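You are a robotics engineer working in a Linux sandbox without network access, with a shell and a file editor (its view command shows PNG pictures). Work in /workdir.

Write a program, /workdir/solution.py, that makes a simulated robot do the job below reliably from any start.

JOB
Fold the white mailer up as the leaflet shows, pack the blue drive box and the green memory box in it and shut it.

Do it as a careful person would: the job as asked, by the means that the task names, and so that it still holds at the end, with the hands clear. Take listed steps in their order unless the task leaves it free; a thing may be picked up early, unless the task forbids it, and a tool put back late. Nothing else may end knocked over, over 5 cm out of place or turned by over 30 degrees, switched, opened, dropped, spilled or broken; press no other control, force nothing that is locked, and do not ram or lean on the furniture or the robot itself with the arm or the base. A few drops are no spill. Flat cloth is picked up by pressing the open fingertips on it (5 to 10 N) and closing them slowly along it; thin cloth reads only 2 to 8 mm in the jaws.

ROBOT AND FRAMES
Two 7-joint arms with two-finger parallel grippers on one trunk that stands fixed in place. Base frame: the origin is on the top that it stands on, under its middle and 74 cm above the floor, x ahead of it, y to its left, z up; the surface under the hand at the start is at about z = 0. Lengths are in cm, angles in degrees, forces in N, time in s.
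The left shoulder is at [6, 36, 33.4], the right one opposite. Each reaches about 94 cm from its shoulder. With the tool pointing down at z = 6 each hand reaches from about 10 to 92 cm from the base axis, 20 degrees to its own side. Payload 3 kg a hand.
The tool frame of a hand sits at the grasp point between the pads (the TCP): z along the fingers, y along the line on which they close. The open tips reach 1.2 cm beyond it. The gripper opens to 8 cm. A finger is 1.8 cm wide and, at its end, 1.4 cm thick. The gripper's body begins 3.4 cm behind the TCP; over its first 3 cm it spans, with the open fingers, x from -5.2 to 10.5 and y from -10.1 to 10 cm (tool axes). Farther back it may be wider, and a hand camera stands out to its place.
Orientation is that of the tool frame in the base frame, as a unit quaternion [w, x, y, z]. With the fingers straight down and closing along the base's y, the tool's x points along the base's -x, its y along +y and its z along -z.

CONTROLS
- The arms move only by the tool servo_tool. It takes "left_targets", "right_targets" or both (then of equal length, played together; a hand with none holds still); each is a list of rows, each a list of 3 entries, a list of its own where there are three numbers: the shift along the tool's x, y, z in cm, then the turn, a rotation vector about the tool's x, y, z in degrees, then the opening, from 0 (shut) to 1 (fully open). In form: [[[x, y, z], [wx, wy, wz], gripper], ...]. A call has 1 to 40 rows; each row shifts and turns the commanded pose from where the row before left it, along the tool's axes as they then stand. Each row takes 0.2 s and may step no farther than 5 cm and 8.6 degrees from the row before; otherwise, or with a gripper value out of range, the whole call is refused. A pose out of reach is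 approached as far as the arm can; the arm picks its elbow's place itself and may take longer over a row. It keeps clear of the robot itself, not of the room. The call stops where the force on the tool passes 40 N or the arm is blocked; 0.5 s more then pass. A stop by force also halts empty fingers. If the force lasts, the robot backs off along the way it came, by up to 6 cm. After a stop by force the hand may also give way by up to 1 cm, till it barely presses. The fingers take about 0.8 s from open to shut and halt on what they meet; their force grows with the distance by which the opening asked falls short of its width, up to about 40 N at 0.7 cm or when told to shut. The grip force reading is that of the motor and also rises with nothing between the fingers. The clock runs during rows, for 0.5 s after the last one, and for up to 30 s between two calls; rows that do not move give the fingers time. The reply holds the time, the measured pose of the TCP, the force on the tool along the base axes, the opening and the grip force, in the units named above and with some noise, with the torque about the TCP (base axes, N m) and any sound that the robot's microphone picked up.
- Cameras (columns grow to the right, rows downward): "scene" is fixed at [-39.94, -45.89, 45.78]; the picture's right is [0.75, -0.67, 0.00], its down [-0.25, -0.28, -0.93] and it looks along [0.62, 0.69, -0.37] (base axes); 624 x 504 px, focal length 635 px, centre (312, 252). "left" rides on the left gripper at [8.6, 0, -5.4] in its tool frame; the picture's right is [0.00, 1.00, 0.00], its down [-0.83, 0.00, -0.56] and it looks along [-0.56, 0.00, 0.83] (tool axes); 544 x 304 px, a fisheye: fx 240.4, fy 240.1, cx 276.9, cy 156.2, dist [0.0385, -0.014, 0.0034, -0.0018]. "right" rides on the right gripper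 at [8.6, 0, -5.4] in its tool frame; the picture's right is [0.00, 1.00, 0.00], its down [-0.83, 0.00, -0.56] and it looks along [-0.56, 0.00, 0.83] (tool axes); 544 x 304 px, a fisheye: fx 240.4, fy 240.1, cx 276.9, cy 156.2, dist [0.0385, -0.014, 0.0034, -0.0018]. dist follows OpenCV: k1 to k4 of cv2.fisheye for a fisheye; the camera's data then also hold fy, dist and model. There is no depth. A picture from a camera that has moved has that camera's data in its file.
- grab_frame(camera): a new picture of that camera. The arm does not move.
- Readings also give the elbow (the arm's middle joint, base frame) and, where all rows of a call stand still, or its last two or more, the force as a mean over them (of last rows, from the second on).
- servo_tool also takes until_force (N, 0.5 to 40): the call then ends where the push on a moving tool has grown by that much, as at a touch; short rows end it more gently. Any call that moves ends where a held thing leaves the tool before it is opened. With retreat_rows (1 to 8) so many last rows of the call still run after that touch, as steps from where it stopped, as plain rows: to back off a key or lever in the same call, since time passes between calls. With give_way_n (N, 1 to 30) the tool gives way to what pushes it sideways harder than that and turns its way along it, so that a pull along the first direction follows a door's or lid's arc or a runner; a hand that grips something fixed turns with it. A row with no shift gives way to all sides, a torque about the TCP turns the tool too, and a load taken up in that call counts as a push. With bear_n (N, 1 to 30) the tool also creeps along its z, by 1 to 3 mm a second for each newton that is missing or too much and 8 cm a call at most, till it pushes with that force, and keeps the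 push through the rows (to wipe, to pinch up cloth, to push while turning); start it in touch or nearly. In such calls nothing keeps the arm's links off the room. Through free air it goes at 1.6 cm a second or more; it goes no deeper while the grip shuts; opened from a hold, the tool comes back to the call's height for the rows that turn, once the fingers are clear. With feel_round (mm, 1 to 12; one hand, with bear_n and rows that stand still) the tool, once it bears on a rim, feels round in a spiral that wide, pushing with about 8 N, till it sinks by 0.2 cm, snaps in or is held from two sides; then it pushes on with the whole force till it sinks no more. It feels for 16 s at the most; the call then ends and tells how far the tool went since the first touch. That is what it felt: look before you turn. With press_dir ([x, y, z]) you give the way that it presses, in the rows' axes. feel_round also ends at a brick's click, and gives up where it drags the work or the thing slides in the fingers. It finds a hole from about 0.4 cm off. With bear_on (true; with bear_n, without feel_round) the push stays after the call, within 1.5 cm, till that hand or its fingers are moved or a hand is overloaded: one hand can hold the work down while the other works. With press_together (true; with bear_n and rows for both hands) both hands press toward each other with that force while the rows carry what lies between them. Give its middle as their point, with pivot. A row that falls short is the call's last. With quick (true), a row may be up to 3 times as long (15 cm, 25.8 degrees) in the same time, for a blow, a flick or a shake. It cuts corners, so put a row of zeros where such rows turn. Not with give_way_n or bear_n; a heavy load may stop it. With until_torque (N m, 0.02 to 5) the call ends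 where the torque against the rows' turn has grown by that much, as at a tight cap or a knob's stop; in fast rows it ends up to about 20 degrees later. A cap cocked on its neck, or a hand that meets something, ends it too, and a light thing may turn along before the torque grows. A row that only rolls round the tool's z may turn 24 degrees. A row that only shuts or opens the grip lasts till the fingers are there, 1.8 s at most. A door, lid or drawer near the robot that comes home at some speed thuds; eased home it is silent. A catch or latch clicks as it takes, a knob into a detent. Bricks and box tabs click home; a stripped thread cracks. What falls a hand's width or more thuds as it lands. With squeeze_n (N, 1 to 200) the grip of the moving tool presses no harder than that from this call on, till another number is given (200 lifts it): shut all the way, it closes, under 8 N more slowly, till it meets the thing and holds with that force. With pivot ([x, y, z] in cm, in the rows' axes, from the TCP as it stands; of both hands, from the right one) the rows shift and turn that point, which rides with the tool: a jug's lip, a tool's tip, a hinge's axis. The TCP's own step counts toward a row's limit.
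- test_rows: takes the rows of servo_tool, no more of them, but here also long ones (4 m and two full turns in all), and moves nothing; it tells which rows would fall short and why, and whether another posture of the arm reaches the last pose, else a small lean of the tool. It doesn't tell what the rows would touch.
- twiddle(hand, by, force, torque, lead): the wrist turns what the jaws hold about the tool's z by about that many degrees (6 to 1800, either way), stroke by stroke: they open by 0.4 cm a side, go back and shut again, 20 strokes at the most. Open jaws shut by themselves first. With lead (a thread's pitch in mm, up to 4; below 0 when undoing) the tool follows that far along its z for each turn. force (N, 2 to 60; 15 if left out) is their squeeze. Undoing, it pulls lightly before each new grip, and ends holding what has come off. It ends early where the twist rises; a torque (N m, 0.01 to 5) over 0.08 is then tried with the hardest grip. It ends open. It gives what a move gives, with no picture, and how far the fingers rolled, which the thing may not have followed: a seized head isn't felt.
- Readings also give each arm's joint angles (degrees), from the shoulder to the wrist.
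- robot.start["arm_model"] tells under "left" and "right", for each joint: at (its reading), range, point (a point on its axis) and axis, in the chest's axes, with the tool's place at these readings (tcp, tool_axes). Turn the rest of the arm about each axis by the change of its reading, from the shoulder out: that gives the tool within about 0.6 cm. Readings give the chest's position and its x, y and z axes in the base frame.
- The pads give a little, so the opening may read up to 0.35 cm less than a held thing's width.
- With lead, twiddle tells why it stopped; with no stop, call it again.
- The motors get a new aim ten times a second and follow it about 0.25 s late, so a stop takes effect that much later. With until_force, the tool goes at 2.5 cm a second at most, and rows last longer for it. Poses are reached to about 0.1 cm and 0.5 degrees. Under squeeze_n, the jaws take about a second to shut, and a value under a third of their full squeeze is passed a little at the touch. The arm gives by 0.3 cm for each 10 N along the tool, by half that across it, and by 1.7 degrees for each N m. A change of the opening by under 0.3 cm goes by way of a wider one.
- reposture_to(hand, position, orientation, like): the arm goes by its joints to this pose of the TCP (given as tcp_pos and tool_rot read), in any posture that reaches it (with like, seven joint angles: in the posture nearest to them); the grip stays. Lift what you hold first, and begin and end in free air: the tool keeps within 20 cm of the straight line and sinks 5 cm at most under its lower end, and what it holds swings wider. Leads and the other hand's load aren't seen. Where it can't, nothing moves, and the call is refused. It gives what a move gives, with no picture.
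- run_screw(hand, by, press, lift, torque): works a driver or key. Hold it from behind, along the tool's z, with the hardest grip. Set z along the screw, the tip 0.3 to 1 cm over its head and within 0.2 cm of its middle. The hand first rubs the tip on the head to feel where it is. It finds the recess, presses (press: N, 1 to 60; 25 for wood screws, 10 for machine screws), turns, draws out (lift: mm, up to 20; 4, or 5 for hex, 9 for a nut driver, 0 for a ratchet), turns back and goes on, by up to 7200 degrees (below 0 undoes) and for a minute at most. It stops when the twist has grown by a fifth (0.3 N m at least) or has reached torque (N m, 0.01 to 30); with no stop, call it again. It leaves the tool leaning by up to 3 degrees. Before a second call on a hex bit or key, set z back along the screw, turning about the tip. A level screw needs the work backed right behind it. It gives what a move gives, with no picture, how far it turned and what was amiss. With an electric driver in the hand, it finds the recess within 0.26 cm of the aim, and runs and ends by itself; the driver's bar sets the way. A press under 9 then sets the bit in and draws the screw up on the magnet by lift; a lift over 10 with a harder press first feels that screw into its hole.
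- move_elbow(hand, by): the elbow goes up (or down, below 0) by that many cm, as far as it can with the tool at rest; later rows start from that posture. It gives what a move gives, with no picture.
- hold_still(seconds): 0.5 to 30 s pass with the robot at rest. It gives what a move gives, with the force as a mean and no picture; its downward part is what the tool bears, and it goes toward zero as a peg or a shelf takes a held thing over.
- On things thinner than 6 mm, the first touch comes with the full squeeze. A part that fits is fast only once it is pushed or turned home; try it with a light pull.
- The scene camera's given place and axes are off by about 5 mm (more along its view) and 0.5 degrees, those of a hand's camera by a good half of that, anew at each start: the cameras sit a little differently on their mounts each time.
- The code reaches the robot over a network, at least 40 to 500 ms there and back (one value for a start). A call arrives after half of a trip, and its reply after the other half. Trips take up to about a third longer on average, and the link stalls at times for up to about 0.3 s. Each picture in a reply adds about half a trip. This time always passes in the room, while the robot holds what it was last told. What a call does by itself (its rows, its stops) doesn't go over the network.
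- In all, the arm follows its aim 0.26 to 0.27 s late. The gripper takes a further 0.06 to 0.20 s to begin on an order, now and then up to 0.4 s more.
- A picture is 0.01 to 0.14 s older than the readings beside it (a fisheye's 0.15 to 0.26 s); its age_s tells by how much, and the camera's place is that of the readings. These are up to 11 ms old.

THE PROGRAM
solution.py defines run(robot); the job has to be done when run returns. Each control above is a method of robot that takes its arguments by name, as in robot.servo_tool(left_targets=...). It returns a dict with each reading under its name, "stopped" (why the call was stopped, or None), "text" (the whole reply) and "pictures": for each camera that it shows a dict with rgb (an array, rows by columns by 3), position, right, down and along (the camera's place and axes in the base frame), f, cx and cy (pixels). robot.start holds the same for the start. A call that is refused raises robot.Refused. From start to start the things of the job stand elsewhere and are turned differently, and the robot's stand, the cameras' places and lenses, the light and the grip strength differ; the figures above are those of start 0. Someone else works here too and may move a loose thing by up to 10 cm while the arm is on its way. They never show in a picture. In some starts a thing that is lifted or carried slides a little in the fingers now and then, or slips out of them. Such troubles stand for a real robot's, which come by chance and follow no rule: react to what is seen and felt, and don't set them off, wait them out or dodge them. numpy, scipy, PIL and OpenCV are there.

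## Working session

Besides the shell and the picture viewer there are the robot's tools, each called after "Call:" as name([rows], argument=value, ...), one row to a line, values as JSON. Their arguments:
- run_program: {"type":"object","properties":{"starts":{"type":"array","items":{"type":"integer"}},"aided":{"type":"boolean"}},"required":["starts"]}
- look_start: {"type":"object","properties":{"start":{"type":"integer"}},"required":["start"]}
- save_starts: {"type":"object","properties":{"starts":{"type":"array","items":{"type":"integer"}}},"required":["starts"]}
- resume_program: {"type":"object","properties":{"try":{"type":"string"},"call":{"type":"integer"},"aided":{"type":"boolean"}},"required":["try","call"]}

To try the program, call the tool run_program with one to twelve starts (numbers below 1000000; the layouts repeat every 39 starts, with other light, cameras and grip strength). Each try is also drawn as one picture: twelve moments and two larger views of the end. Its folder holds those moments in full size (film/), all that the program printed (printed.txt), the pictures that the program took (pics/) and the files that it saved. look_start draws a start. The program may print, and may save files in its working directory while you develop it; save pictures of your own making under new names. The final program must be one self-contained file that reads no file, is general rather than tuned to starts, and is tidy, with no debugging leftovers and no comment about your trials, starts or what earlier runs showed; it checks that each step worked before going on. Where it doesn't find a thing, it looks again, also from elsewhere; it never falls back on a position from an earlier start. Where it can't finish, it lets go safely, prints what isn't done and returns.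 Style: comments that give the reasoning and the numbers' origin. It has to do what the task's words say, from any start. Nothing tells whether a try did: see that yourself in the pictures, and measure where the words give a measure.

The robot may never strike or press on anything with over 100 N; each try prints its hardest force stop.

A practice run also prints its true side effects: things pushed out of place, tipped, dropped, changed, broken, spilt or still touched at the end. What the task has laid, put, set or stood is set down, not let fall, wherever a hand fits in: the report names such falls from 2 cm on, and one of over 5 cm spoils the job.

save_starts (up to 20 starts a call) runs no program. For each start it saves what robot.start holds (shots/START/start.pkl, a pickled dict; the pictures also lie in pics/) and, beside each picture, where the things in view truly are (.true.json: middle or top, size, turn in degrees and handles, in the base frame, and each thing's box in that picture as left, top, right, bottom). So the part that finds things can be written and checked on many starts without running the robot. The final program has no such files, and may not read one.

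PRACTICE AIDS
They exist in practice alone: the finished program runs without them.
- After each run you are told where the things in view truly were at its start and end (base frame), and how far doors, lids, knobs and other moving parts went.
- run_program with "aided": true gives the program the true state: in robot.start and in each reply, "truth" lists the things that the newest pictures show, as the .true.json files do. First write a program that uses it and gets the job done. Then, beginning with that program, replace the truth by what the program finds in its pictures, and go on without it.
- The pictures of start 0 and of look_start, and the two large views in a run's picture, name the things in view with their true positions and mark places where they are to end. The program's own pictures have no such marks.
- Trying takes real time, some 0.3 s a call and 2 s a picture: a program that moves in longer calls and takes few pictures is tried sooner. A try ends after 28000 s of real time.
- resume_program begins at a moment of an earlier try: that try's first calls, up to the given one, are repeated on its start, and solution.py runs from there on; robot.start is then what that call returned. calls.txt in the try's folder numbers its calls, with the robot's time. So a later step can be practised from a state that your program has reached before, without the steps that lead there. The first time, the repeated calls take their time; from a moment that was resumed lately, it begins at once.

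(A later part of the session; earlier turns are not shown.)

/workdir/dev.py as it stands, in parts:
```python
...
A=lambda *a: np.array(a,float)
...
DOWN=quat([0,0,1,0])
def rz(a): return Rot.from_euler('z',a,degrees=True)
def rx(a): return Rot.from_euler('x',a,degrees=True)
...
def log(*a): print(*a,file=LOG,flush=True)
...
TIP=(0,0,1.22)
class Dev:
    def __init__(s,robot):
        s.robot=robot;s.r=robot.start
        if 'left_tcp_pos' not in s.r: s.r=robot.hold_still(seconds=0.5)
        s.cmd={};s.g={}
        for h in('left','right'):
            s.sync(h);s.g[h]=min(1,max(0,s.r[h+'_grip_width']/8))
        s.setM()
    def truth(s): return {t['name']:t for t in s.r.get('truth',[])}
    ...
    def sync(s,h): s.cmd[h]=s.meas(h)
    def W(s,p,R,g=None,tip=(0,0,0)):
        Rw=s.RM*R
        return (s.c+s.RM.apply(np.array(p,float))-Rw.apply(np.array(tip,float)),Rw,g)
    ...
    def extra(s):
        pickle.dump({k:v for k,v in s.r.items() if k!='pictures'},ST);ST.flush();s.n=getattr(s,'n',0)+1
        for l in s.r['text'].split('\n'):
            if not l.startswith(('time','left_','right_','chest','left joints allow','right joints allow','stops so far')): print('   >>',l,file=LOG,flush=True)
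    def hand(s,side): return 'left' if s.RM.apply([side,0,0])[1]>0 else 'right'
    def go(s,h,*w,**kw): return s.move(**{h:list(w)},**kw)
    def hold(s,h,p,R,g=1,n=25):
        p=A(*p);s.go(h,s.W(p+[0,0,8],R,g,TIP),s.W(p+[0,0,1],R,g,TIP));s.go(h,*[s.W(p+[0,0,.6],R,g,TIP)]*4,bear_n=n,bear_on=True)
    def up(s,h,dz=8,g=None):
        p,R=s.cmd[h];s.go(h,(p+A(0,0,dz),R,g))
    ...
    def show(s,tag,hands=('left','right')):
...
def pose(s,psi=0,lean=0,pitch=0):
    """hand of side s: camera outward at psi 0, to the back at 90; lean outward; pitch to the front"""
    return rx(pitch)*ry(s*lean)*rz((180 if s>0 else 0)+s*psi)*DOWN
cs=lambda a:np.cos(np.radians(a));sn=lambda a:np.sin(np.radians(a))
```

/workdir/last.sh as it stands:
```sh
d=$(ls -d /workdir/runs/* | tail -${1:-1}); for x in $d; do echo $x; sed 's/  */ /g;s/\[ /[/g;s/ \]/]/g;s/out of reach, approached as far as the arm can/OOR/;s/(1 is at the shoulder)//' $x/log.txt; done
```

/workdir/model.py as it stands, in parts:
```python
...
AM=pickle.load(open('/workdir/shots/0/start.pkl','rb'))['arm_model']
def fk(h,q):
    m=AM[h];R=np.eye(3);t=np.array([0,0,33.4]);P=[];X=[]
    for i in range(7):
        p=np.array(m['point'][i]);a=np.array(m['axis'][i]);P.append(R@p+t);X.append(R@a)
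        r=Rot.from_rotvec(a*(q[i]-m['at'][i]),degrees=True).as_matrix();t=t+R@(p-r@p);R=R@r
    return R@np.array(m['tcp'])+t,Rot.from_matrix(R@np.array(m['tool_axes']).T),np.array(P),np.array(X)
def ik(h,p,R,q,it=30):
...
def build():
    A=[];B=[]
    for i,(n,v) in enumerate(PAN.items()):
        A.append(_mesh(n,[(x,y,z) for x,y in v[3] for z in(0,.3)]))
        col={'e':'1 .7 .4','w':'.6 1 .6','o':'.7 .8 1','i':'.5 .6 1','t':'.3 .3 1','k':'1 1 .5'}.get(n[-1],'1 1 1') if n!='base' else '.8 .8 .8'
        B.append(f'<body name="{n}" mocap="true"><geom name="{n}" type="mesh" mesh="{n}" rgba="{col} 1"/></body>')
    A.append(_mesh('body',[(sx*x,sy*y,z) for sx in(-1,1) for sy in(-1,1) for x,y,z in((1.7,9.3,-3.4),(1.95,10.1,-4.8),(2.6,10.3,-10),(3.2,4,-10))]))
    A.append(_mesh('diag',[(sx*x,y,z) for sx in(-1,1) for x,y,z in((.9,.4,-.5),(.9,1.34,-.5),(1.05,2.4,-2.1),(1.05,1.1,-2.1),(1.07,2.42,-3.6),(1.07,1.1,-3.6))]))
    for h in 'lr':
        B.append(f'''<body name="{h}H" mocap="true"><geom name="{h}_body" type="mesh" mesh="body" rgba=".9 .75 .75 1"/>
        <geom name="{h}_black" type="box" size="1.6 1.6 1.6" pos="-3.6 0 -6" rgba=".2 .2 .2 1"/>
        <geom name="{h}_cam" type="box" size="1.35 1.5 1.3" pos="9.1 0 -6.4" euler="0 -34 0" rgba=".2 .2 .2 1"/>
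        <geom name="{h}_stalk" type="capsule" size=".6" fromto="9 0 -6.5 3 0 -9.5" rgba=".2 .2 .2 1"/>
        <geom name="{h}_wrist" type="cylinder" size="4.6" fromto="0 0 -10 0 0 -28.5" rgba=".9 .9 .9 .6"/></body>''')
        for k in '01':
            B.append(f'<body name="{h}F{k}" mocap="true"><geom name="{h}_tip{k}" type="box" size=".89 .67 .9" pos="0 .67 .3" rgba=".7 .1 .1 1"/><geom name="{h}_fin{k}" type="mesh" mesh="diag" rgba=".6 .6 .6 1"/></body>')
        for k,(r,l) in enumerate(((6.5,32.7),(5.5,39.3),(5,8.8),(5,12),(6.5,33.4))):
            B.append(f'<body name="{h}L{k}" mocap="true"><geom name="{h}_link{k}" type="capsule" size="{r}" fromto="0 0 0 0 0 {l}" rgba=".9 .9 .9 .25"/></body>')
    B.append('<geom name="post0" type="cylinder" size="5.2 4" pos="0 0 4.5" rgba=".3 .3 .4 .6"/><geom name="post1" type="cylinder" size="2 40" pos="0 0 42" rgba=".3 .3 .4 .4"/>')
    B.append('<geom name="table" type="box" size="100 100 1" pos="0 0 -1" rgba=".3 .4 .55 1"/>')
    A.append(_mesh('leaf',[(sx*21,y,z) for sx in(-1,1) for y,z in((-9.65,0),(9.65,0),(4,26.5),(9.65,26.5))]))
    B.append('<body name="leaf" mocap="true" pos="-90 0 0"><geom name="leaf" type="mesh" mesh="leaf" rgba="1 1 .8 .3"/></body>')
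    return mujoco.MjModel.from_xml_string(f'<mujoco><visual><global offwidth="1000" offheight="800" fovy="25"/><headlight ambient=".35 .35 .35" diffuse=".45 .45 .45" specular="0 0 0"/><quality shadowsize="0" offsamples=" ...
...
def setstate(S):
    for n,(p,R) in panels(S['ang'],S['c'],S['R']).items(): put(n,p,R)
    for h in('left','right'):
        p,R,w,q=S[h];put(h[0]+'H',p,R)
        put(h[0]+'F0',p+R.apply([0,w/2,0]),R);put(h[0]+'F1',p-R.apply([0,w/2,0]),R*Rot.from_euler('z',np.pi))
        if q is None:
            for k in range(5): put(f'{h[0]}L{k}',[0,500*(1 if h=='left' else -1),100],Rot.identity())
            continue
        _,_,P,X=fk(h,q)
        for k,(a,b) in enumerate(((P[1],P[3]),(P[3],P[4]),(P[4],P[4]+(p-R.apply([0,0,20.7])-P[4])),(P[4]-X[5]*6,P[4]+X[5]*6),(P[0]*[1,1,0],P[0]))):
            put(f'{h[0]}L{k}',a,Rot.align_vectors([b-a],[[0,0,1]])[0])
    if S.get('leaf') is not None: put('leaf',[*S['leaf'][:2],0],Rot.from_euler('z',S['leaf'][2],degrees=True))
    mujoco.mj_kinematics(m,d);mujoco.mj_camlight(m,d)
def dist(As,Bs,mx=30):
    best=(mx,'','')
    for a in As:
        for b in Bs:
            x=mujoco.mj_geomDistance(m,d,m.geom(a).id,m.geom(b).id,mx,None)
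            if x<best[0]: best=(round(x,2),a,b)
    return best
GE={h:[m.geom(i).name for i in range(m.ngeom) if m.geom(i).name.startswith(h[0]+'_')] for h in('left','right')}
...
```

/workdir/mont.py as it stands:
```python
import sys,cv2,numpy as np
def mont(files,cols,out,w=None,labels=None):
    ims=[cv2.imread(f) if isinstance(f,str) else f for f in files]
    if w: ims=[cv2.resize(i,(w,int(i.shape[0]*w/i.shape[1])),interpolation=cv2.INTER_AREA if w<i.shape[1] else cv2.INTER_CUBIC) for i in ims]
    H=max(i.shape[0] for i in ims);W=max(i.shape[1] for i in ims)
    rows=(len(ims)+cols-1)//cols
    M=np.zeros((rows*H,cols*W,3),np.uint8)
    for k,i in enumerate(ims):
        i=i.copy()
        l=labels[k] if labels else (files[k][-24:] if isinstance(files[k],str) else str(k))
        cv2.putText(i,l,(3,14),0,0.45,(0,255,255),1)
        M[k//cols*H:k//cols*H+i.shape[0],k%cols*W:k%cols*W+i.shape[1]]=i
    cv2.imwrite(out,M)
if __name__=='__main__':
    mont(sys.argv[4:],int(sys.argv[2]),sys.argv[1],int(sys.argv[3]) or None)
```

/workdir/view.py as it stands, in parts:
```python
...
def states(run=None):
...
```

```bash
cd /workdir; sh last.sh
```

```text
/workdir/runs/020_start10
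2 hold r:[-6.2 5.4 1.6] F[-3. 2.6 26.2] w7.99 |M[0. 0. 0.2] 0 0 
 >> stopped in row 6 (left hand): the force on the tool changed by as much as was asked; the commanded pose now lies on the row's line, as far along as the tool got
5 touch l:[5. -12.5 1.1] F[-0.2 -1.1 0.5] w0.01 r:[-6.1 5.4 1.7] F[-3.5 2. 23.6] w7.99 |M[0. 0. 0.2] 0 0 
6 lift l:[5.1 -11.3 4.7] F[3.6 -4.2 -3.4] w0.01 r:[-6.1 5.4 1.7] F[-3.4 2.2 24.1] w7.99 |M[0.1 0.1 0.2] 1 0 F=38
7 90 l:[5. -6.8 5.8] F[0.6 0.8 -0.3] w0.01 |M[0.1 0.1 0.2] 1 0 F=13
 >> left hand OOR: row 4 (row 4: the arm would meet the other arm; short by 0.5 cm and 0.0 degrees)
8 FAIL l:[5.1 -4.2 5.3] F[-0. -0.5 0.2] w0.01 r:[-6.1 5.4 1.7] F[-3. 1.4 23.7] w7.99 |M[0.1 0.1 0.2] 1 0 F=13
```

```bash
cd /workdir; python view.py "-1" "90,10;90,89" 90; python - <<'E'
from view import *
np.set_printoptions(precision=1,suppress=True)
for r in('015','019','020'):
    S=states(f'runs/{r}_start10')[-1];setstate(S);print(dist(GE['left'],GE['right']))
    for h in('left','right'):
        t,Q,P,X=fk(h,S[h][3]);print(h,S[h][3],'elbow',P[3],'wrist',P[4],'fl',t-Q.apply([0,0,20.7]))
print(AM['left']['range'])
E
```

```text
(0.0, 'l_fin1', 'r_body')
left [-20.9, -27.7, 112.7, 162.5, 77.4, 26.0, -69.4] elbow [-7.6 22.6 59.9] wrist [ 7.4  9.2 26.2] fl [15.7  6.4 26.2]
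right [70.2, 20.4, 0.2, 152.1, 116.4, 4.1, -138.1] elbow [ 12.3 -18.3  60.1] wrist [16.7 -5.9 23.2] fl [ 22.8 -12.1  22. ]
(2.11, 'l_black', 'r_link3')
left [35.7, -19.5, 16.9, 149.6, -6.3, 64.6, -33.6] elbow [ 2.1 35.9 65.8] wrist [24.9 10.  47. ] fl [30.   3.2 44.6]
right [60.0, 21.1, 1.6, 149.0, 114.1, 7.7, -144.1] elbow [ 15.3 -19.4  59.9] wrist [22.  -6.2 23.5] fl [ 27.5 -12.9  21.7]
(2.16, 'l_link2', 'r_link3')
left [6.2, 22.5, 33.2, 145.0, -38.4, 19.8, -14.0] elbow [23.9 29.5 60. ] wrist [34.1 12.5 26.1] fl [36.6  4.1 26.1]
right [63.6, 21.1, -1.6, 149.2, 112.9, 8.7, -142.4] elbow [ 14.7 -19.   59.9] wrist [21.8 -6.3 23.5] fl [ 27.5 -12.8  21.7]
[[-164.0, 164.0], [-99.0, 99.0], [-164.0, 164.0], [6.0, 174.0], [-164.0, 164.0], [-33.0, 179.0], [-209.0, 119.0]]
```

View /workdir/runs/020_start10/film.png

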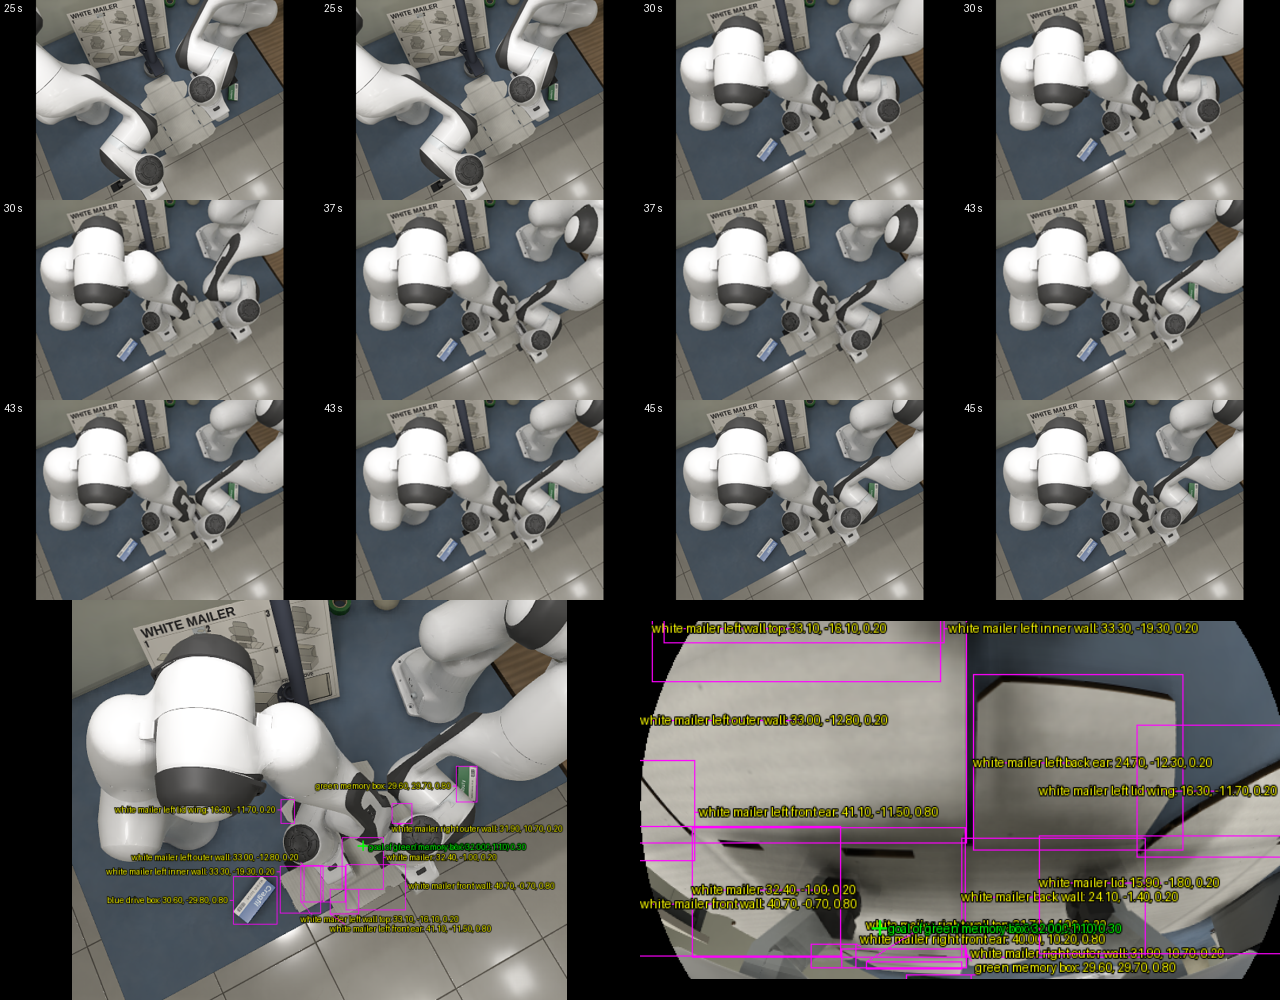

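```bash
cd /workdir
cat > solution.py <<'E'
import sys; sys.path.insert(0,'/workdir')
from dev import *
from model import fk,ik
def run(robot):
    d=Dev(robot)
    d.go('left',(A(45,55,25),rz(-90)*DOWN,0))
    def sh(t):
        q=d.r['right_joint angles'];P=fk('right',q)[2];log(t,np.round(q),P[4].round())
    R=rz(90)*DOWN
    for p in(A(28,-8,3),A(22,-12,3)):
      for like in([50,0,0,160,0,20,0],[80,20,-60,160,-70,20,60],[20,20,60,160,70,20,-90],[100,-30,-60,160,-20,20,0],[0,-30,60,160,20,20,0]):
        q,e=ik('right',p,R,like,80);log('want',q.round(),round(e,3))
        try: d.r=robot.reposture_to(hand='right',position=p.tolist(),orientation=np.roll(R.as_quat(),1).tolist(),like=q.tolist())
        except robot.Refused as x: log(x);continue
        d.extra();d.sync('right');sh('got')
        d.go('right',*[(p,R,0)]*5);sh('still')
        d.go('right',(p+[0,0,1],R,0),(p,R,0),step=.5);sh('4rows')
        d.go('right',*[(p+[0,0,1],R,0),(p,R,0)]*10,step=.55);sh('40rows')
E
```

```text
(no output)
```

Call:
run_program(starts=[10], aided=true)

```text
start 10: the program ran to its end; ended at 157 s after 42 calls; force stops 0; side effects: none; picture: runs/021_start10/film.png
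truly, at the start (base frame, cm): white mailer middle [21.1, -2.2, 0.2], turned 90.0 degrees; blue drive box middle [30.6, -29.8, 0.8], turned -65.0 degrees; white mailer inside top [20.7, -2.2, 0.3], turned 90.0 degrees; green memory box middle [29.6, 29.7, 0.8], turned 146.0 degrees
truly, at the end (base frame, cm): white mailer middle [21.1, -2.2, 0.2], turned 90.0 degrees; blue drive box middle [30.6, -29.8, 0.8], turned -65.0 degrees; white mailer inside top [20.7, -2.2, 0.3], turned 90.0 degrees; green memory box middle [29.6, 29.7, 0.8], turned 146.0 degrees; white mailer left outer wall middle [21.1, -14.0, 0.2], turned to -0.0 degrees (shut 90.0, open 0.0); white mailer left wall top middle [21.1, -17.3, 0.2], turned to 0.0 degrees (shut 90.0, open 0.0); white mailer left front ear middle [29.3, -13.0, 0.2], turned to -0.0 degrees (shut 90.0, open 0.0); white mailer left inner wall middle [21.1, -20.5, 0.2], turned to 0.0 degrees (shut 90.0, open 0.0); white mailer left back ear middle [12.9, -13.1, 0.2], turned to 0.0 degrees (shut 90.0, open 0.0); white mailer front wall middle [29.4, -2.2, 0.2], turned to 0.0 degrees (shut 90.0, open 0.0); white mailer back wall middle [12.7, -2.2, 0.2], turned to -0.0 degrees (shut 90.0, open 0.0); white mailer left lid wing middle [4.5, -12.1, 0.2], turned to 0.0 degrees (shut 90.0, open 0.0); white mailer lid middle [4.5, -2.2, 0.2], turned to -0.0 degrees (shut 90.0, open 0.0); white mailer right outer wall middle [21.1, 9.6, 0.2], turned to -0.0 degrees (shut 90.0, open 0.0); white mailer right front ear middle [29.3, 8.7, 0.2], turned to -0.0 degrees (shut 90.0, open 0.0); white mailer right back ear middle [12.8, 8.7, 0.2], turned to 0.0 degrees (shut 90.0, open 0.0)
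truly, parts that move: white mailer left front ear turns from 90 (shut) to 0 (open) degrees: -0 at the start, -0 to -0 on the way, -0 at the end; white mailer front wall turns from 90 (shut) to 0 (open) degrees: 0 at the start, 0 to 0 on the way, 0 at the end; white mailer left outer wall turns from 90 (shut) to 0 (open) degrees: -0 at the start, -0 to -0 on the way, -0 at the end; white mailer left wall top turns from 90 (shut) to 0 (open) degrees: 0 at the start, 0 to 0 on the way, 0 at the end; white mailer left inner wall turns from 90 (shut) to 0 (open) degrees: 0 at the start, 0 to 0 on the way, 0 at the end; white mailer left back ear turns from 90 (shut) to 0 (open) degrees: 0 at the start, 0 to 0 on the way, 0 at the end; white mailer back wall turns from 90 (shut) to 0 (open) degrees: -0 at the start, -0 to -0 on the way, -0 at the end; white mailer right front ear turns from 90 (shut) to 0 (open) degrees: -0 at the start, -0 to -0 on the way, -0 at the end
```

```bash
cd /workdir; sh last.sh
```

```text
/workdir/runs/021_start10
want [50. 16. 1. 161. -4. 3. -35.] 0.0
got [50. 16. 1. 161. -5. 3. -34.] [23. -15. 24.]
still [49. 16. 1. 161. -5. 3. -35.] [23. -15. 24.]
4rows [49. 16. 1. 161. -5. 3. -34.] [23. -15. 24.]
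40rows [48. 16. 2. 161. -6. 3. -34.] [23. -15. 24.]
want [37. 16. 8. 160. -29. 5. -16.] 0.0
got [37. 16. 8. 160. -28. 5. -17.] [25. -16. 24.]
still [37. 16. 8. 160. -28. 5. -17.] [25. -16. 24.]
4rows [37. 16. 8. 160. -28. 5. -17.] [25. -16. 24.]
40rows [36. 16. 9. 160. -30. 5. -16.] [25. -16. 24.]
want [53. 16. -1. 161. 3. 3. -40.] 0.001
got [51. 16. 1. 161. -1. 3. -38.] [23. -15. 24.]
still [51. 16. 0. 161. -1. 3. -38.] [23. -15. 24.]
4rows [51. 16. 0. 161. -1. 3. -37.] [23. -15. 24.]
40rows [53. 16. -1. 161. 0. 3. -38.] [23. -15. 24.]
want [163. -31. -128. 153. -77. 25. 16.] 0.0
got [160. -34. -125. 153. -79. 27. 18.] [31. -16. 24.]
still [158. -35. -124. 153. -80. 29. 17.] [31. -16. 24.]
4rows [153. -40. -120. 153. -84. 35. 19.] [31. -16. 24.]
40rows [151. -43. -118. 153. -85. 37. 19.] [31. -16. 24.]
want [31. 17. 12. 159. -38. 6. -10.] 0.0
got [31. 17. 12. 159. -38. 6. -10.] [26. -17. 24.]
still [31. 17. 12. 159. -38. 6. -10.] [26. -17. 24.]
4rows [32. 17. 11. 159. -39. 5. -10.] [27. -17. 24.]
40rows [30. 17. 12. 159. -38. 6. -9.] [26. -17. 24.]
want [57. 12. -1. 172. -3. -4. -32.] 0.0
got [57. 12. -1. 172. -2. -4. -33.] [17. -19. 24.]
still [57. 12. -1. 172. -2. -5. -32.] [17. -19. 24.]
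4rows [57. 12. -1. 172. -2. -5. -32.] [17. -19. 24.]
40rows [57. 12. -1. 172. -2. -5. -32.] [17. -20. 24.]
want [41. 14. -0. 166. -64. -0. 14.] 0.0
got [41. 14. -0. 166. -64. 0. 14.] [24. -21. 24.]
still [41. 14. -0. 166. -63. 0. 14.] [24. -21. 24.]
4rows [41. 14. -0. 166. -63. 0. 14.] [24. -20. 24.]
40rows [41. 14. -0. 166. -63. -0. 14.] [24. -20. 24.]
want [57. 13. 9. 170. 38. -3. -61.] 0.0
got [56. 13. 11. 170. 37. -4. -61.] [14. -16. 24.]
still [60. 13. 7. 170. 36. -3. -60.] [14. -16. 24.]
4rows [61. 12. 5. 170. 36. -2. -60.] [14. -16. 24.]
40rows [63. 13. 6. 169. 47. -2. -68.] [14. -15. 24.]
want [152. -33. -120. 163. -91. 28. 29.] 0.001
got [150. -35. -118. 163. -92. 31. 29.] [26. -20. 24.]
still [148. -37. -118. 163. -93. 32. 28.] [26. -20. 24.]
4rows [160. -26. -127. 163. -88. 21. 28.] [26. -20. 24.]
40rows [158. -29. -126. 162. -90. 23. 30.] [26. -20. 23.]
want [-80. -16. 155. 164. 78. 7. -92.] 0.0
got [-74. -17. 150. 163. 80. 8. -93.] [13. -12. 24.]
still [-74. -18. 150. 163. 81. 9. -94.] [13. -11. 24.]
4rows [-63. -20. 140. 163. 83. 13. -94.] [13. -11. 24.]
40rows [-61. -21. 138. 163. 84. 14. -95.] [13. -11. 24.]
```

```bash
cd /workdir
python - <<'E'
s=open('dev.py').read()
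s=s.replace("class Dev:","""from model import fk,AM
from scipy.optimize import least_squares
def posture(h,p,R):
    sg=1 if h=='left' else -1;lim=np.array(AM[h]['range']);fl=p-R.apply([0,0,20.7])
    def res(q):
        t,Q,P,X=fk(h,q)
        return np.r_[(t-p)*5,(Q*R.inv()).as_rotvec(degrees=True)*2,q[2]/40,max(0,q[3]-155)/8,q[4]/120,(8.8-sg*(P[4]-fl)[1])/6,max(0,abs(q[6]+45)-120)/15,min(0,q[5]+10)/10]
    q=A(np.degrees(np.arctan2(fl[1]-36*sg,fl[0]-6)),15,0,150,30*sg,15,-45)
    q[6]=min(np.arange(-200,115,10),key=lambda a:(fk(h,np.r_[q[:6],a])[1]*R.inv()).magnitude())
    r=least_squares(res,np.clip(q,lim[:,0]+1,lim[:,1]-1),bounds=lim.T,max_nfev=40,ftol=1e-3)
    return r.x,np.abs(r.fun[:6]).max()
class Dev:""")
s=s.replace("    def up(s","""    def jump(s,h,w):
        p,R,g=w;q,e=posture(h,p,R)
        s.r=s.robot.reposture_to(hand=h,position=p.tolist(),orientation=np.roll(R.as_quat(),1).tolist(),like=q.tolist());s.extra();s.sync(h)
        if e>1 or np.abs(q-s.r[h+'_joint angles']).max()>15: log('jump',h,q.round(),e,s.r[h+'_joint angles'])
    def up(s""")
s=s.replace("s.go(h,s.W(p+[0,0,8],R,g,TIP),s.W(p+[0,0,1],R,g,TIP));","s.jump(h,s.W(p+[0,0,10],R,g,TIP));s.go(h,s.W(p+[0,0,10],R,g,TIP),s.W(p+[0,0,1],R,g,TIP));")
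open('dev.py','w').write(s)
s=open('solution.py').read()
s=s.replace("d.go(w,W([14,-8,12]","d.jump(w,W([12,-8,12]").replace("arc(40,6.5),arc(20,6.5),arc(25,5),","arc(30,6.5),arc(3,6.5),arc(3,5.6),arc(15,5.4),arc(25,5),").replace("arc(40,5.5),arc(15,5.5),arc(20,4.3),","arc(30,5.5),arc(3,5.5),arc(3,4.6),arc(15,4.4),arc(25,4.2),")
open('solution.py','w').write(s)
E
python - <<'E'
import os;os.chdir('/tmp')
import sys;sys.path.insert(0,'/workdir')
from dev import *
for p in([28,-8,3],[22,-12,3],[20,-18,3],[29,-22,3],[12,-10,3],[40,10,20]):
    t=time.time();q,e=posture('right',A(*p),rz(90)*DOWN);print(p,q.round(),round(e,2),fk('right',q)[2][4].round(),round(time.time()-t,2))
E
```

```text
[28, -8, 3] [ 30.  17.  12. 159. -39.   6.  -9.] 0.02 [ 27. -17.  24.] 0.02
[22, -12, 3] [ 24.  15.  14. 164. -74.   4.  22.] 0.07 [ 25. -20.  24.] 0.05
[20, -18, 3] [  47.   16.  -14.  163. -118.   -4.   62.] 0.04 [ 28. -22.  24.] 0.05
[29, -22, 3] [  4.  14.   8. 166. -82.   2.   4.] 0.09 [ 30. -31.  24.] 0.05
[12, -10, 3] [ 52.  14.   6. 166. -83.   1.  50.] 0.08 [ 19. -16.  24.] 0.07
[40, 10, 20] [ 52.  14.   2. 122.  -1.  45. -36.] 0.01 [35.  3. 41.] 0.02
```

Call:
resume_program(try="013_start10", call=15, aided=true)

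```text
start 10: the program ran to its end; ended at 182 s after 42 calls; force stops 0; side effects: none; picture: runs/022_start10/film.png
truly, at the start (base frame, cm): white mailer middle [21.1, -2.2, 0.2], turned 90.0 degrees; blue drive box middle [30.6, -29.8, 0.8], turned -65.0 degrees; white mailer inside top [20.7, -2.2, 0.3], turned 90.0 degrees; green memory box middle [29.6, 29.7, 0.8], turned 146.0 degrees
truly, at the end (base frame, cm): white mailer middle [32.5, -1.1, 0.2], turned 92.0 degrees; blue drive box middle [30.6, -29.8, 0.8], turned -65.0 degrees; white mailer inside top [32.1, -1.1, 0.3], turned 92.0 degrees; green memory box middle [29.6, 29.7, 0.8], turned 146.0 degrees; white mailer left back ear middle [24.7, -12.3, 0.2], turned to 0.1 degrees (shut 90.0, open 0.0); white mailer left lid wing middle [16.3, -11.6, 0.2], turned to 0.0 degrees (shut 90.0, open 0.0); white mailer back wall middle [24.1, -1.4, 0.2], turned to 0.0 degrees (shut 90.0, open 0.0); white mailer left outer wall middle [33.0, -12.9, 0.2], turned to 0.0 degrees (shut 90.0, open 0.0); white mailer lid middle [16.0, -1.8, 0.2], turned to -0.0 degrees (shut 90.0, open 0.0); white mailer left wall top middle [33.1, -16.2, 0.2], turned to -0.0 degrees (shut 90.0, open 0.0); white mailer left inner wall middle [33.2, -19.4, 0.2], turned to -0.0 degrees (shut 90.0, open 0.0); white mailer tuck flap middle [8.2, -2.1, 0.2], turned to 0.0 degrees (shut 90.0, open 0.0); white mailer left front ear middle [41.2, -11.6, 0.2], turned to 0.0 degrees (shut 90.0, open 0.0); white mailer right lid wing middle [15.5, 8.1, 0.2], turned to 0.0 degrees (shut 90.0, open 0.0); white mailer right back ear middle [23.9, 9.4, 0.2], turned to 0.0 degrees (shut 90.0, open 0.0); white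 mailer front wall middle [40.8, -0.8, 0.2], turned to 0.1 degrees (shut 90.0, open 0.0)
truly, parts that move: white mailer right outer wall turns from 90 (shut) to 0 (open) degrees: 0 at the start, 0 to 0 on the way, 0 at the end; white mailer right wall top turns from 90 (shut) to 0 (open) degrees: 0 at the start, 0 to 0 on the way, 0 at the end; white mailer right back ear turns from 90 (shut) to 0 (open) degrees: 0 at the start, 0 to 0 on the way, 0 at the end; white mailer right inner wall turns from 90 (shut) to 0 (open) degrees: 0 at the start, 0 to 0 on the way, 0 at the end; white mailer left inner wall turns from 90 (shut) to 0 (open) degrees: -0 at the start, -0 to -0 on the way, -0 at the end; white mailer right front ear turns from 90 (shut) to 0 (open) degrees: 0 at the start, 0 to 0 on the way, 0 at the end; white mailer back wall turns from 90 (shut) to 0 (open) degrees: 0 at the start, 0 to 0 on the way, 0 at the end; white mailer left wall top turns from 90 (shut) to 0 (open) degrees: -0 at the start, -0 to -0 on the way, -0 at the end
```

```bash
cd /workdir; sh last.sh
```

```text
/workdir/runs/022_start10
want [50. 16. 1. 161. -4. 3. -35.] 0.0
got [49. 16. 1. 161. -6. 3. -34.] [23. -15. 24.]
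still [50. 16. 1. 161. -6. 4. -34.] [23. -15. 24.]
4rows [49. 16. 1. 161. -6. 4. -34.] [23. -15. 24.]
40rows [48. 16. 1. 161. -8. 4. -32.] [23. -15. 24.]
want [37. 16. 8. 160. -29. 5. -16.] 0.0
got [38. 16. 7. 160. -27. 5. -18.] [25. -16. 24.]
still [39. 16. 6. 160. -27. 4. -18.] [25. -16. 24.]
4rows [39. 16. 6. 160. -27. 4. -18.] [25. -16. 24.]
40rows [36. 16. 8. 160. -32. 4. -14.] [26. -17. 24.]
want [53. 16. -1. 161. 3. 3. -40.] 0.001
got [51. 16. 0. 161. -0. 3. -38.] [23. -15. 24.]
still [51. 16. 0. 161. -0. 3. -38.] [23. -15. 24.]
4rows [51. 16. 0. 161. -0. 3. -38.] [23. -15. 24.]
40rows [51. 16. 1. 161. -2. 3. -37.] [23. -15. 24.]
want [163. -31. -128. 153. -77. 25. 16.] 0.0
got [160. -34. -125. 153. -79. 28. 17.] [31. -16. 24.]
still [159. -35. -124. 153. -80. 29. 18.] [31. -16. 24.]
4rows [152. -42. -119. 153. -85. 36. 19.] [31. -16. 24.]
40rows [149. -45. -117. 153. -86. 39. 19.] [31. -16. 24.]
want [31. 17. 12. 159. -38. 6. -10.] 0.0
got [32. 17. 11. 159. -37. 6. -11.] [26. -17. 24.]
still [32. 17. 11. 159. -37. 5. -11.] [26. -17. 24.]
4rows [32. 17. 11. 159. -37. 5. -11.] [26. -17. 24.]
40rows [30. 17. 12. 159. -37. 6. -11.] [26. -17. 24.]
want [57. 12. -1. 172. -3. -4. -32.] 0.0
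got [55. 12. 0. 172. -3. -4. -32.] [17. -19. 24.]
still [58. 12. -2. 172. -2. -4. -32.] [17. -19. 24.]
4rows [58. 12. -2. 172. -2. -4. -32.] [17. -19. 24.]
40rows [58. 12. -2. 172. -3. -4. -32.] [17. -19. 24.]
want [41. 14. -0. 166. -64. -0. 14.] 0.0
got [41. 14. -0. 166. -64. 0. 14.] [24. -20. 24.]
still [40. 14. 1. 166. -62. -0. 12.] [24. -21. 24.]
4rows [40. 14. 0. 166. -62. -0. 13.] [24. -21. 24.]
40rows [40. 14. 0. 166. -63. -0. 13.] [24. -21. 24.]
want [57. 13. 9. 170. 38. -3. -61.] 0.0
got [58. 13. 9. 170. 36. -4. -59.] [14. -16. 24.]
still [57. 12. 9. 170. 35. -3. -60.] [14. -16. 24.]
4rows [57. 12. 9. 170. 36. -3. -60.] [14. -17. 24.]
40rows [60. 14. 9. 168. 47. -3. -68.] [14. -15. 24.]
want [152. -33. -120. 163. -91. 28. 29.] 0.001
got [149. -36. -118. 163. -92. 31. 29.] [26. -20. 24.]
still [149. -36. -118. 163. -92. 31. 28.] [26. -20. 24.]
4rows [161. -26. -128. 163. -88. 20. 28.] [26. -20. 24.]
40rows [159. -28. -125. 162. -88. 22. 28.] [26. -20. 24.]
want [-80. -16. 155. 164. 78. 7. -92.] 0.0
got [-73. -18. 149. 163. 81. 9. -94.] [13. -11. 24.]
still [-73. -18. 149. 163. 81. 9. -94.] [13. -11. 24.]
4rows [-63. -20. 140. 163. 83. 13. -95.] [13. -11. 24.]
40rows [-61. -21. 138. 163. 85. 14. -96.] [13. -11. 24.]
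```

```bash
cd /workdir; python - <<'E'
s=open('runs/020_start10/solution.py').read()
s=s.replace("d.go(w,W([14,-8,12]","d.jump(w,W([12,-8,12]").replace("arc(40,6.5),arc(20,6.5),arc(25,5),","arc(30,6.5),arc(3,6.5),arc(3,5.6),arc(15,5.4),arc(25,5),").replace("arc(40,5.5),arc(15,5.5),arc(20,4.3),","arc(30,5.5),arc(3,5.5),arc(3,4.6),arc(15,4.4),arc(25,4.2),")
open('solution.py','w').write(s)
E
```

```text
(no output)
```

Call:
resume_program(try="013_start10", call=15, aided=true)

```text
start 10: the program crashed; ended at 46 s after 10 calls; force stops 0; side effects: mailer is still touched; mailer front is still touched; mailer back is still touched; picture: runs/023_start10/film.png
truly, at the start (base frame, cm): white mailer middle [21.1, -2.2, 0.2], turned 90.0 degrees; blue drive box middle [30.6, -29.8, 0.8], turned -65.0 degrees; white mailer inside top [20.7, -2.2, 0.3], turned 90.0 degrees; green memory box middle [29.6, 29.7, 0.8], turned 146.0 degrees
truly, at the end (base frame, cm): white mailer middle [32.0, -0.9, 0.2], turned 94.0 degrees; blue drive box middle [30.6, -29.8, 0.8], turned -65.0 degrees; white mailer inside top [31.6, -0.9, 0.3], turned 94.0 degrees; green memory box middle [29.6, 29.7, 0.8], turned 146.0 degrees; white mailer left back ear middle [24.7, -12.3, 0.2], turned to 0.4 degrees (shut 90.0, open 0.0); white mailer front wall middle [37.1, -0.5, 3.1], turned to 96.8 degrees (shut 90.0, open 0.0); white mailer right front ear middle [36.3, 10.3, 2.9], turned to 0.0 degrees (shut 90.0, open 0.0); white mailer back wall middle [23.7, -1.5, 0.1], turned to -0.0 degrees (shut 90.0, open 0.0); white mailer left outer wall middle [32.9, -12.7, 0.2], turned to 0.1 degrees (shut 90.0, open 0.0); white mailer left wall top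 middle [33.2, -15.9, 0.2], turned to -0.0 degrees (shut 90.0, open 0.0); white mailer right outer wall middle [31.1, 10.9, 0.2], turned to 0.0 degrees (shut 90.0, open 0.0); white mailer left front ear middle [37.9, -11.3, 2.9], turned to 0.0 degrees (shut 90.0, open 0.0); white mailer left lid wing middle [16.2, -12.0, 0.2], turned to 0.4 degrees (shut 90.0, open 0.0); white mailer lid middle [15.5, -2.1, 0.2], turned to 0.4 degrees (shut 90.0, open 0.0); white mailer right wall top middle [30.9, 14.2, 0.2], turned to 0.0 degrees (shut 90.0, open 0.0); white mailer left inner wall middle [33.4, -19.1, 0.2], turned to -0.0 degrees (shut 90.0, open 0.0)
truly, parts that move: white mailer right outer wall turns from 90 (shut) to 0 (open) degrees: 0 at the start, 0 to 0 on the way, 0 at the end; white mailer right wall top turns from 90 (shut) to 0 (open) degrees: 0 at the start, 0 to 0 on the way, 0 at the end; white mailer right back ear turns from 90 (shut) to 0 (open) degrees: 0 at the start, 0 to 0 on the way, 0 at the end; white mailer right inner wall turns from 90 (shut) to 0 (open) degrees: 0 at the start, 0 to 0 on the way, 0 at the end; white mailer left inner wall turns from 90 (shut) to 0 (open) degrees: -0 at the start, -0 to -0 on the way, -0 at the end; white mailer right front ear turns from 90 (shut) to 0 (open) degrees: 0 at the start, 0 to 0 on the way, 0 at the end; white mailer back wall turns from 90 (shut) to 0 (open) degrees: 0 at the start, 0 to 0 on the way, -0 at the end; white mailer left wall top turns from 90 (shut) to 0 (open) degrees: -0 at the start, -0 to -0 on the way, -0 at the end
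Traceback (most recent call last):
  File "solution.py", line 13, in run
    d.go(w,*[arc(a,4.6) for a in range(100,151,10)],step=1);d.show('150',w)
    ~~~~^^^^^^^^^^^^^^^^^^^^^^^^^^^^^^^^^^^^^^^^^^^^^^^^^^^
  File "/workdir/dev.py", line 73, in go
    def go(s,h,*w,**kw): return s.move(**{h:list(w)},**kw)
                                ~~~~~~^^^^^^^^^^^^^^^^^^^^
  File "/workdir/dev.py", line 61, in move
    if 'out of reach' in s.r['text'] and max(np.linalg.norm(s.meas(h)[0]-s.cmd[h][0]) for h in w)>1.5: s.show('FAIL');raise SystemError('reach')
                                                                                                                      ^^^^^^^^^^^^^^^^^^^^^^^^^^
SystemError: reach
```

```bash
cd /workdir; sh last.sh
```

```text
/workdir/runs/023_start10
3 hold r:[-6.2 5.4 1.7] F[-5.7 3.1 26.1] w7.99 |M[0. 0. 0.2] 0 0 
 >> stopped in row 5 (left hand): the force on the tool changed by as much as was asked; the commanded pose now lies on the row's line, as far along as the tool got
6 touch l:[4.9 -12.6 1.] F[0.1 0.1 1.] w0.0 r:[-6.2 5.4 1.7] F[-5. 2.4 26.] w7.99 |M[0. 0. 0.2] 0 0 
7 lift l:[5.1 -11. 4.9] F[1.5 -3.5 -2.] w0.0 r:[-6.1 5.4 1.7] F[-4. 2.2 26.2] w7.99 |M[0.1 0.1 0.2] 1 0 F=41
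8 90 l:[5.1 -6.9 6.1] F[-1.6 -1.8 0.] w0.0 |M[0.2 0.1 0.2] 1 0 F=87
 >> left hand OOR: row 4 (row 4: the arm would meet the other arm; short by 0.6 cm and 0.0 degrees)
9 FAIL l:[5.3 -5.5 6.1] F[10.4 -25.9 17.7] w0.0 r:[-6.1 5.7 1.7] F[-5.2 10.2 26.5] w7.99 |M[0.2 0.5 0.2] 2 0 F=97
```

```bash
cd /workdir; python - <<'E'
from view import *
np.set_printoptions(precision=1,suppress=True)
for r in('020','023'):
    S=states(f'runs/{r}_start10')[-1];setstate(S);print(sorted(dist([a],[b]) for a in GE['left'] for b in GE['right'])[:5]);print(dist(['F'],GE['right']))
    for h in('left','right'):
        t,Q,P,X=fk(h,S[h][3]);print(h,S[h][3],'elbow',P[3],'wrist',P[4],'fl',t-Q.apply([0,0,20.7]))
E
grep hands runs/014_start10/log.txt; ls runs/023_start10/film | tail -3
```

```text
[(2.16, 'l_link2', 'r_link3'), (2.46, 'l_wrist', 'r_link3'), (3.67, 'l_link3', 'r_link3'), (4.82, 'l_body', 'r_link3'), (5.45, 'l_black', 'r_body')]
(4.48, 'F', 'r_body')
left [6.2, 22.5, 33.2, 145.0, -38.4, 19.8, -14.0] elbow [23.9 29.5 60. ] wrist [34.1 12.5 26.1] fl [36.6  4.1 26.1]
right [63.6, 21.1, -1.6, 149.2, 112.9, 8.7, -142.4] elbow [ 14.7 -19.   59.9] wrist [21.8 -6.3 23.5] fl [ 27.5 -12.8  21.7]
[(3.57, 'l_link2', 'r_link3'), (3.78, 'l_wrist', 'r_link3'), (3.88, 'l_link3', 'r_link3'), (4.31, 'l_body', 'r_link3'), (5.59, 'l_black', 'r_body')]
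(-0.05, 'F', 'r_body')
left [4.9, 21.7, 33.7, 144.6, -37.3, 20.2, -15.4] elbow [23.6 29.9 60.2] wrist [34.8 12.8 26.7] fl [37.5  4.4 26.8]
right [62.1, 21.1, 0.3, 149.4, 111.5, 7.9, -142.4] elbow [ 14.9 -19.1  59.9] wrist [21.5 -6.3 23.4] fl [ 27.4 -12.6  21.7]
hands 90 -90 0 (array([40. ,  3.8, 10. ]), ' the other arm')
hands 90 -90 20 None
hands 0 -90 0 (array([40. ,  4.1, 10. ]), ' the other arm')
hands 0 0 0 (array([40. ,  4.1, 10. ]), ' the other arm')
hands 180 -180 0 (array([40. ,  4.3, 10. ]), ' the other arm')
hands 90 -90 40 None
09_46s.png
10_46s.png
11_46s.png
```

```bash
cd /workdir; python - <<'E'
s=open('dev.py').read()
s=s.replace("lim=np.array(AM[h]['range']);fl","lim=np.array(AM[h]['range']);lim[4]=sorted([-10*sg,150*sg]);lim[2]=[-70,70];fl")
open('dev.py','w').write(s)
s=open('model.py').read()
s=s.replace("(5,12),(6.5,33.4)","(7,8),(6.5,33.4)").replace("P[4]-X[5]*6,P[4]+X[5]*6","P[4]-X[5]*4,P[4]+X[5]*4")
open('model.py','w').write(s)
s=open('solution.py').read()
s=s.replace("(-6,5.4,.3)","(-6,8,.3)")
open('solution.py','w').write(s)
E
```

```text
(no output)
```

Call:
resume_program(try="013_start10", call=15, aided=true)

```text
start 10: the program crashed; ended at 62 s after 18 calls; force stops 0; side effects: mailer is still touched; mailer lid is still touched; picture: runs/024_start10/film.png
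truly, at the start (base frame, cm): white mailer middle [21.1, -2.2, 0.2], turned 90.0 degrees; blue drive box middle [30.6, -29.8, 0.8], turned -65.0 degrees; white mailer inside top [20.7, -2.2, 0.3], turned 90.0 degrees; green memory box middle [29.6, 29.7, 0.8], turned 146.0 degrees
truly, at the end (base frame, cm): white mailer middle [32.7, -2.1, 0.2], turned 89.0 degrees; blue drive box middle [30.6, -29.8, 0.8], turned -65.0 degrees; white mailer inside top [32.3, -2.1, 0.3], turned 89.0 degrees; green memory box middle [29.6, 29.7, 0.8], turned 146.0 degrees; white mailer left back ear middle [24.2, -12.8, 0.2], turned to 1.2 degrees (shut 90.0, open 0.0); white mailer back wall middle [24.3, -2.0, 0.2], turned to -0.0 degrees (shut 90.0, open 0.0); white mailer right back ear middle [24.7, 8.9, 0.2], turned to 0.1 degrees (shut 90.0, open 0.0); white mailer left lid wing middle [15.9, -11.6, 0.2], turned to 1.0 degrees (shut 90.0, open 0.0); white mailer left outer wall middle [32.4, -13.9, 0.2], turned to 0.7 degrees (shut 90.0, open 0.0); white mailer lid middle [16.1, -1.8, 0.2], turned to 0.1 degrees (shut 90.0, open 0.0); white mailer right wall top middle [33.0, 13.0, 0.2], turned to -0.0 degrees (shut 90.0, open 0.0); white mailer right inner wall middle [33.0, 16.2, 0.2], turned to -0.0 degrees (shut 90.0, open 0.0); white mailer right outer wall middle [32.9, 9.7, 0.2], turned to 0.1 degrees (shut 90.0, open 0.0); white mailer right lid wing middle [16.3, 8.1, 0.2], turned to 0.1 degrees (shut 90.0, open 0.0); white mailer left wall top middle [32.4, -17.2, 0.2], turned to 0.0 degrees (shut 90.0, open 0.0); white mailer left inner wall middle [32.3, -20.4, 0.3], turned to -0.0 degrees (shut 90.0, open 0.0)
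truly, parts that move: white mailer right outer wall turns from 90 (shut) to 0 (open) degrees: 0 at the start, 0 to 0.1 on the way, 0.1 at the end; white mailer right wall top turns from 90 (shut) to 0 (open) degrees: 0 at the start, 0 to 0 on the way, -0 at the end; white mailer right back ear turns from 90 (shut) to 0 (open) degrees: 0 at the start, 0 to 0.1 on the way, 0.1 at the end; white mailer right inner wall turns from 90 (shut) to 0 (open) degrees: 0 at the start, 0 to 0 on the way, -0 at the end; white mailer left inner wall turns from 90 (shut) to 0 (open) degrees: -0 at the start, -0 to -0 on the way, -0 at the end; white mailer right front ear turns from 90 (shut) to 0 (open) degrees: 0 at the start, -8.7 to 102.1 on the way, 55.8 at the end; white mailer back wall turns from 90 (shut) to 0 (open) degrees: 0 at the start, -0.1 to 3.4 on the way, -0 at the end; white mailer left wall top turns from 90 (shut) to 0 (open) degrees: -0 at the start, -0 to -0 on the way, 0 at the end
Traceback (most recent call last):
  File "solution.py", line 23, in run
    d.go(w,W([14,7.8,8],R,0,C),W([14,7.8,.5],R,0,C));d.go(w,arc(-1,5.5));d.show('down',w)
    ~~~~^^^^^^^^^^^^^^^^^^^^^^^^^^^^^^^^^^^^^^^^^^^^
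  File "/workdir/dev.py", line 73, in go
    def go(s,h,*w,**kw): return s.move(**{h:list(w)},**kw)
                                ~~~~~~^^^^^^^^^^^^^^^^^^^^
  File "/workdir/dev.py", line 61, in move
    if 'out of reach' in s.r['text'] and max(np.linalg.norm(s.meas(h)[0]-s.cmd[h][0]) for h in w)>1.5: s.show('FAIL');raise SystemError('reach')
                                                                                                                      ^^^^^^^^^^^^^^^^^^^^^^^^^^
SystemError: reach
```

```bash
cd /workdir; sh last.sh
```

```text
/workdir/runs/024_start10
3 hold r:[-6.2 8. 1.7] F[-3.2 0.6 22.2] w7.98 |M[0. 0. 0.2] 0 0 
 >> stopped in row 6 (left hand): the force on the tool changed by as much as was asked; the commanded pose now lies on the row's line, as far along as the tool got
6 touch l:[5. -12.5 1.] F[-0.6 -0.7 1.3] w0.0 r:[-6.2 8. 1.7] F[-4.7 2.3 25.6] w7.98 |M[0. 0.1 0.2] 1 0 
7 lift l:[5.1 -11.3 5.] F[4.4 -6.8 -0.2] w0.0 r:[-6.2 8. 1.7] F[-4.1 4. 25.7] w7.95 |M[0.1 0.1 0.5] 1 3 B=3 F=31
8 90 l:[5.1 -7.2 6.2] F[0.7 -3. 3.9] w0.0 |M[0.2 0.2 0.2] 1 0 F=84
9 150 l:[4.9 -3. 4.3] F[1.9 -3.9 11.3] w0.0 |M[0.2 0.2 0.2] 1 0 F=140 lfe=-9 rfe=-9
10 off l:[5.1 -8.2 10.2] F[0.2 -0.4 0.1] w0.0 |M[0.2 0.2 0.2] 1 0 F=70
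12 e90 l:[9.6 -2.6 5.3] F[8.3 -6.4 1.3] w0.0 |M[0.1 0.1 0.2] 1 0 F=93 rfe=92
13 e110 l:[9.1 -1.8 5.4] F[23.1 -16.6 6.5] w0.0 |M[-0.4 0.3 0.3] 0 2 B=2 F=93 rfe=92
14 e130 l:[8. -2.1 5.4] F[20.8 -12.5 3.8] w0.0 |M[-0.9 0.1 0.3] -2 2 B=2 F=93 rfe=101
15 e140 l:[7.6 -2.5 5.4] F[19.5 -11.6 3.7] w0.0 |M[-1.2 -0.1 0.3] -3 2 B=2 F=93 rfe=102
16 off l:[7.2 -2.1 13.3] F[0.2 -0.3 -0.7] w0.0 |M[-1. -0.2 0.2] -3 0 F=70 rfe=56
 >> left hand OOR: row 5 (row 5: joint 4 at its end ; short by 1.6 cm and 0.0 degrees)
17 FAIL l:[14.9 7.8 6.9] F[-0.7 0.4 -0.3] w0.0 r:[-6.4 8.1 1.7] F[-6.4 4.3 25.3] w7.99 |M[-1. -0.2 0.2] -3 0 
```

```bash
cd /workdir
cat > solution.py <<'E'
import sys; sys.path.insert(0,'/workdir')
from dev import *
def run(robot):
    d=Dev(robot);W=d.W;w=d.hand(1);h=d.hand(-1)
    # front ear pinch in the wall's frame (wall at 75)
    R=pose(1,0,0,15)
    def P(x,gap,v=3.6): return W(A(x,-5.4,.15)+rx(15).apply([0,gap/2-.3,v]),R,gap/8,TIP)
    d.jump(w,P(13,3,10));d.go(w,P(13,3,10),P(13,3))
    for x,g in((9.5,3),(8,3),(6.5,3),(5.5,3),(5,2),(5,1.3),(5,.6)): d.go(w,*[P(x,g)]*3,step=.7);d.show(f'e{x},{g}',w)
    d.go(w,*[P(5,3)]*3,P(10,3),P(10,3,10));d.show('off',w)
    R=pose(1)
    C=R.inv().apply([-.89,0,-1.22])
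    arc=lambda a,r:W([8.5+r*cs(a)+.15*sn(a),7.8,.15+r*sn(a)-.15*cs(a)],R,0,C)
    d.jump(w,W([14,7.8,10],R,0,C));d.go(w,W([14,7.8,10],R,0,C),W([14,7.8,.5],R,0,C));d.go(w,arc(-2,5.5));d.show('down',w)
    d.go(w,*[arc(a,4.5) for a in(-2,10,20,30,40)],step=.4);d.show('lift',w)
    d.go(w,arc(30,5.5),arc(3,5.5),arc(3,4.6),arc(15,4.4),arc(25,4.2),step=1)
    for m in(100,140,165):
        d.go(w,*[arc(a,4) for a in range(40,m+1,5)],step=1);d.show('max',w)
        d.go(w,*[arc(a,4) for a in range(m,39,-15)]);d.show('off',w)
    d.up(w)
E
```

```text
(no output)
```

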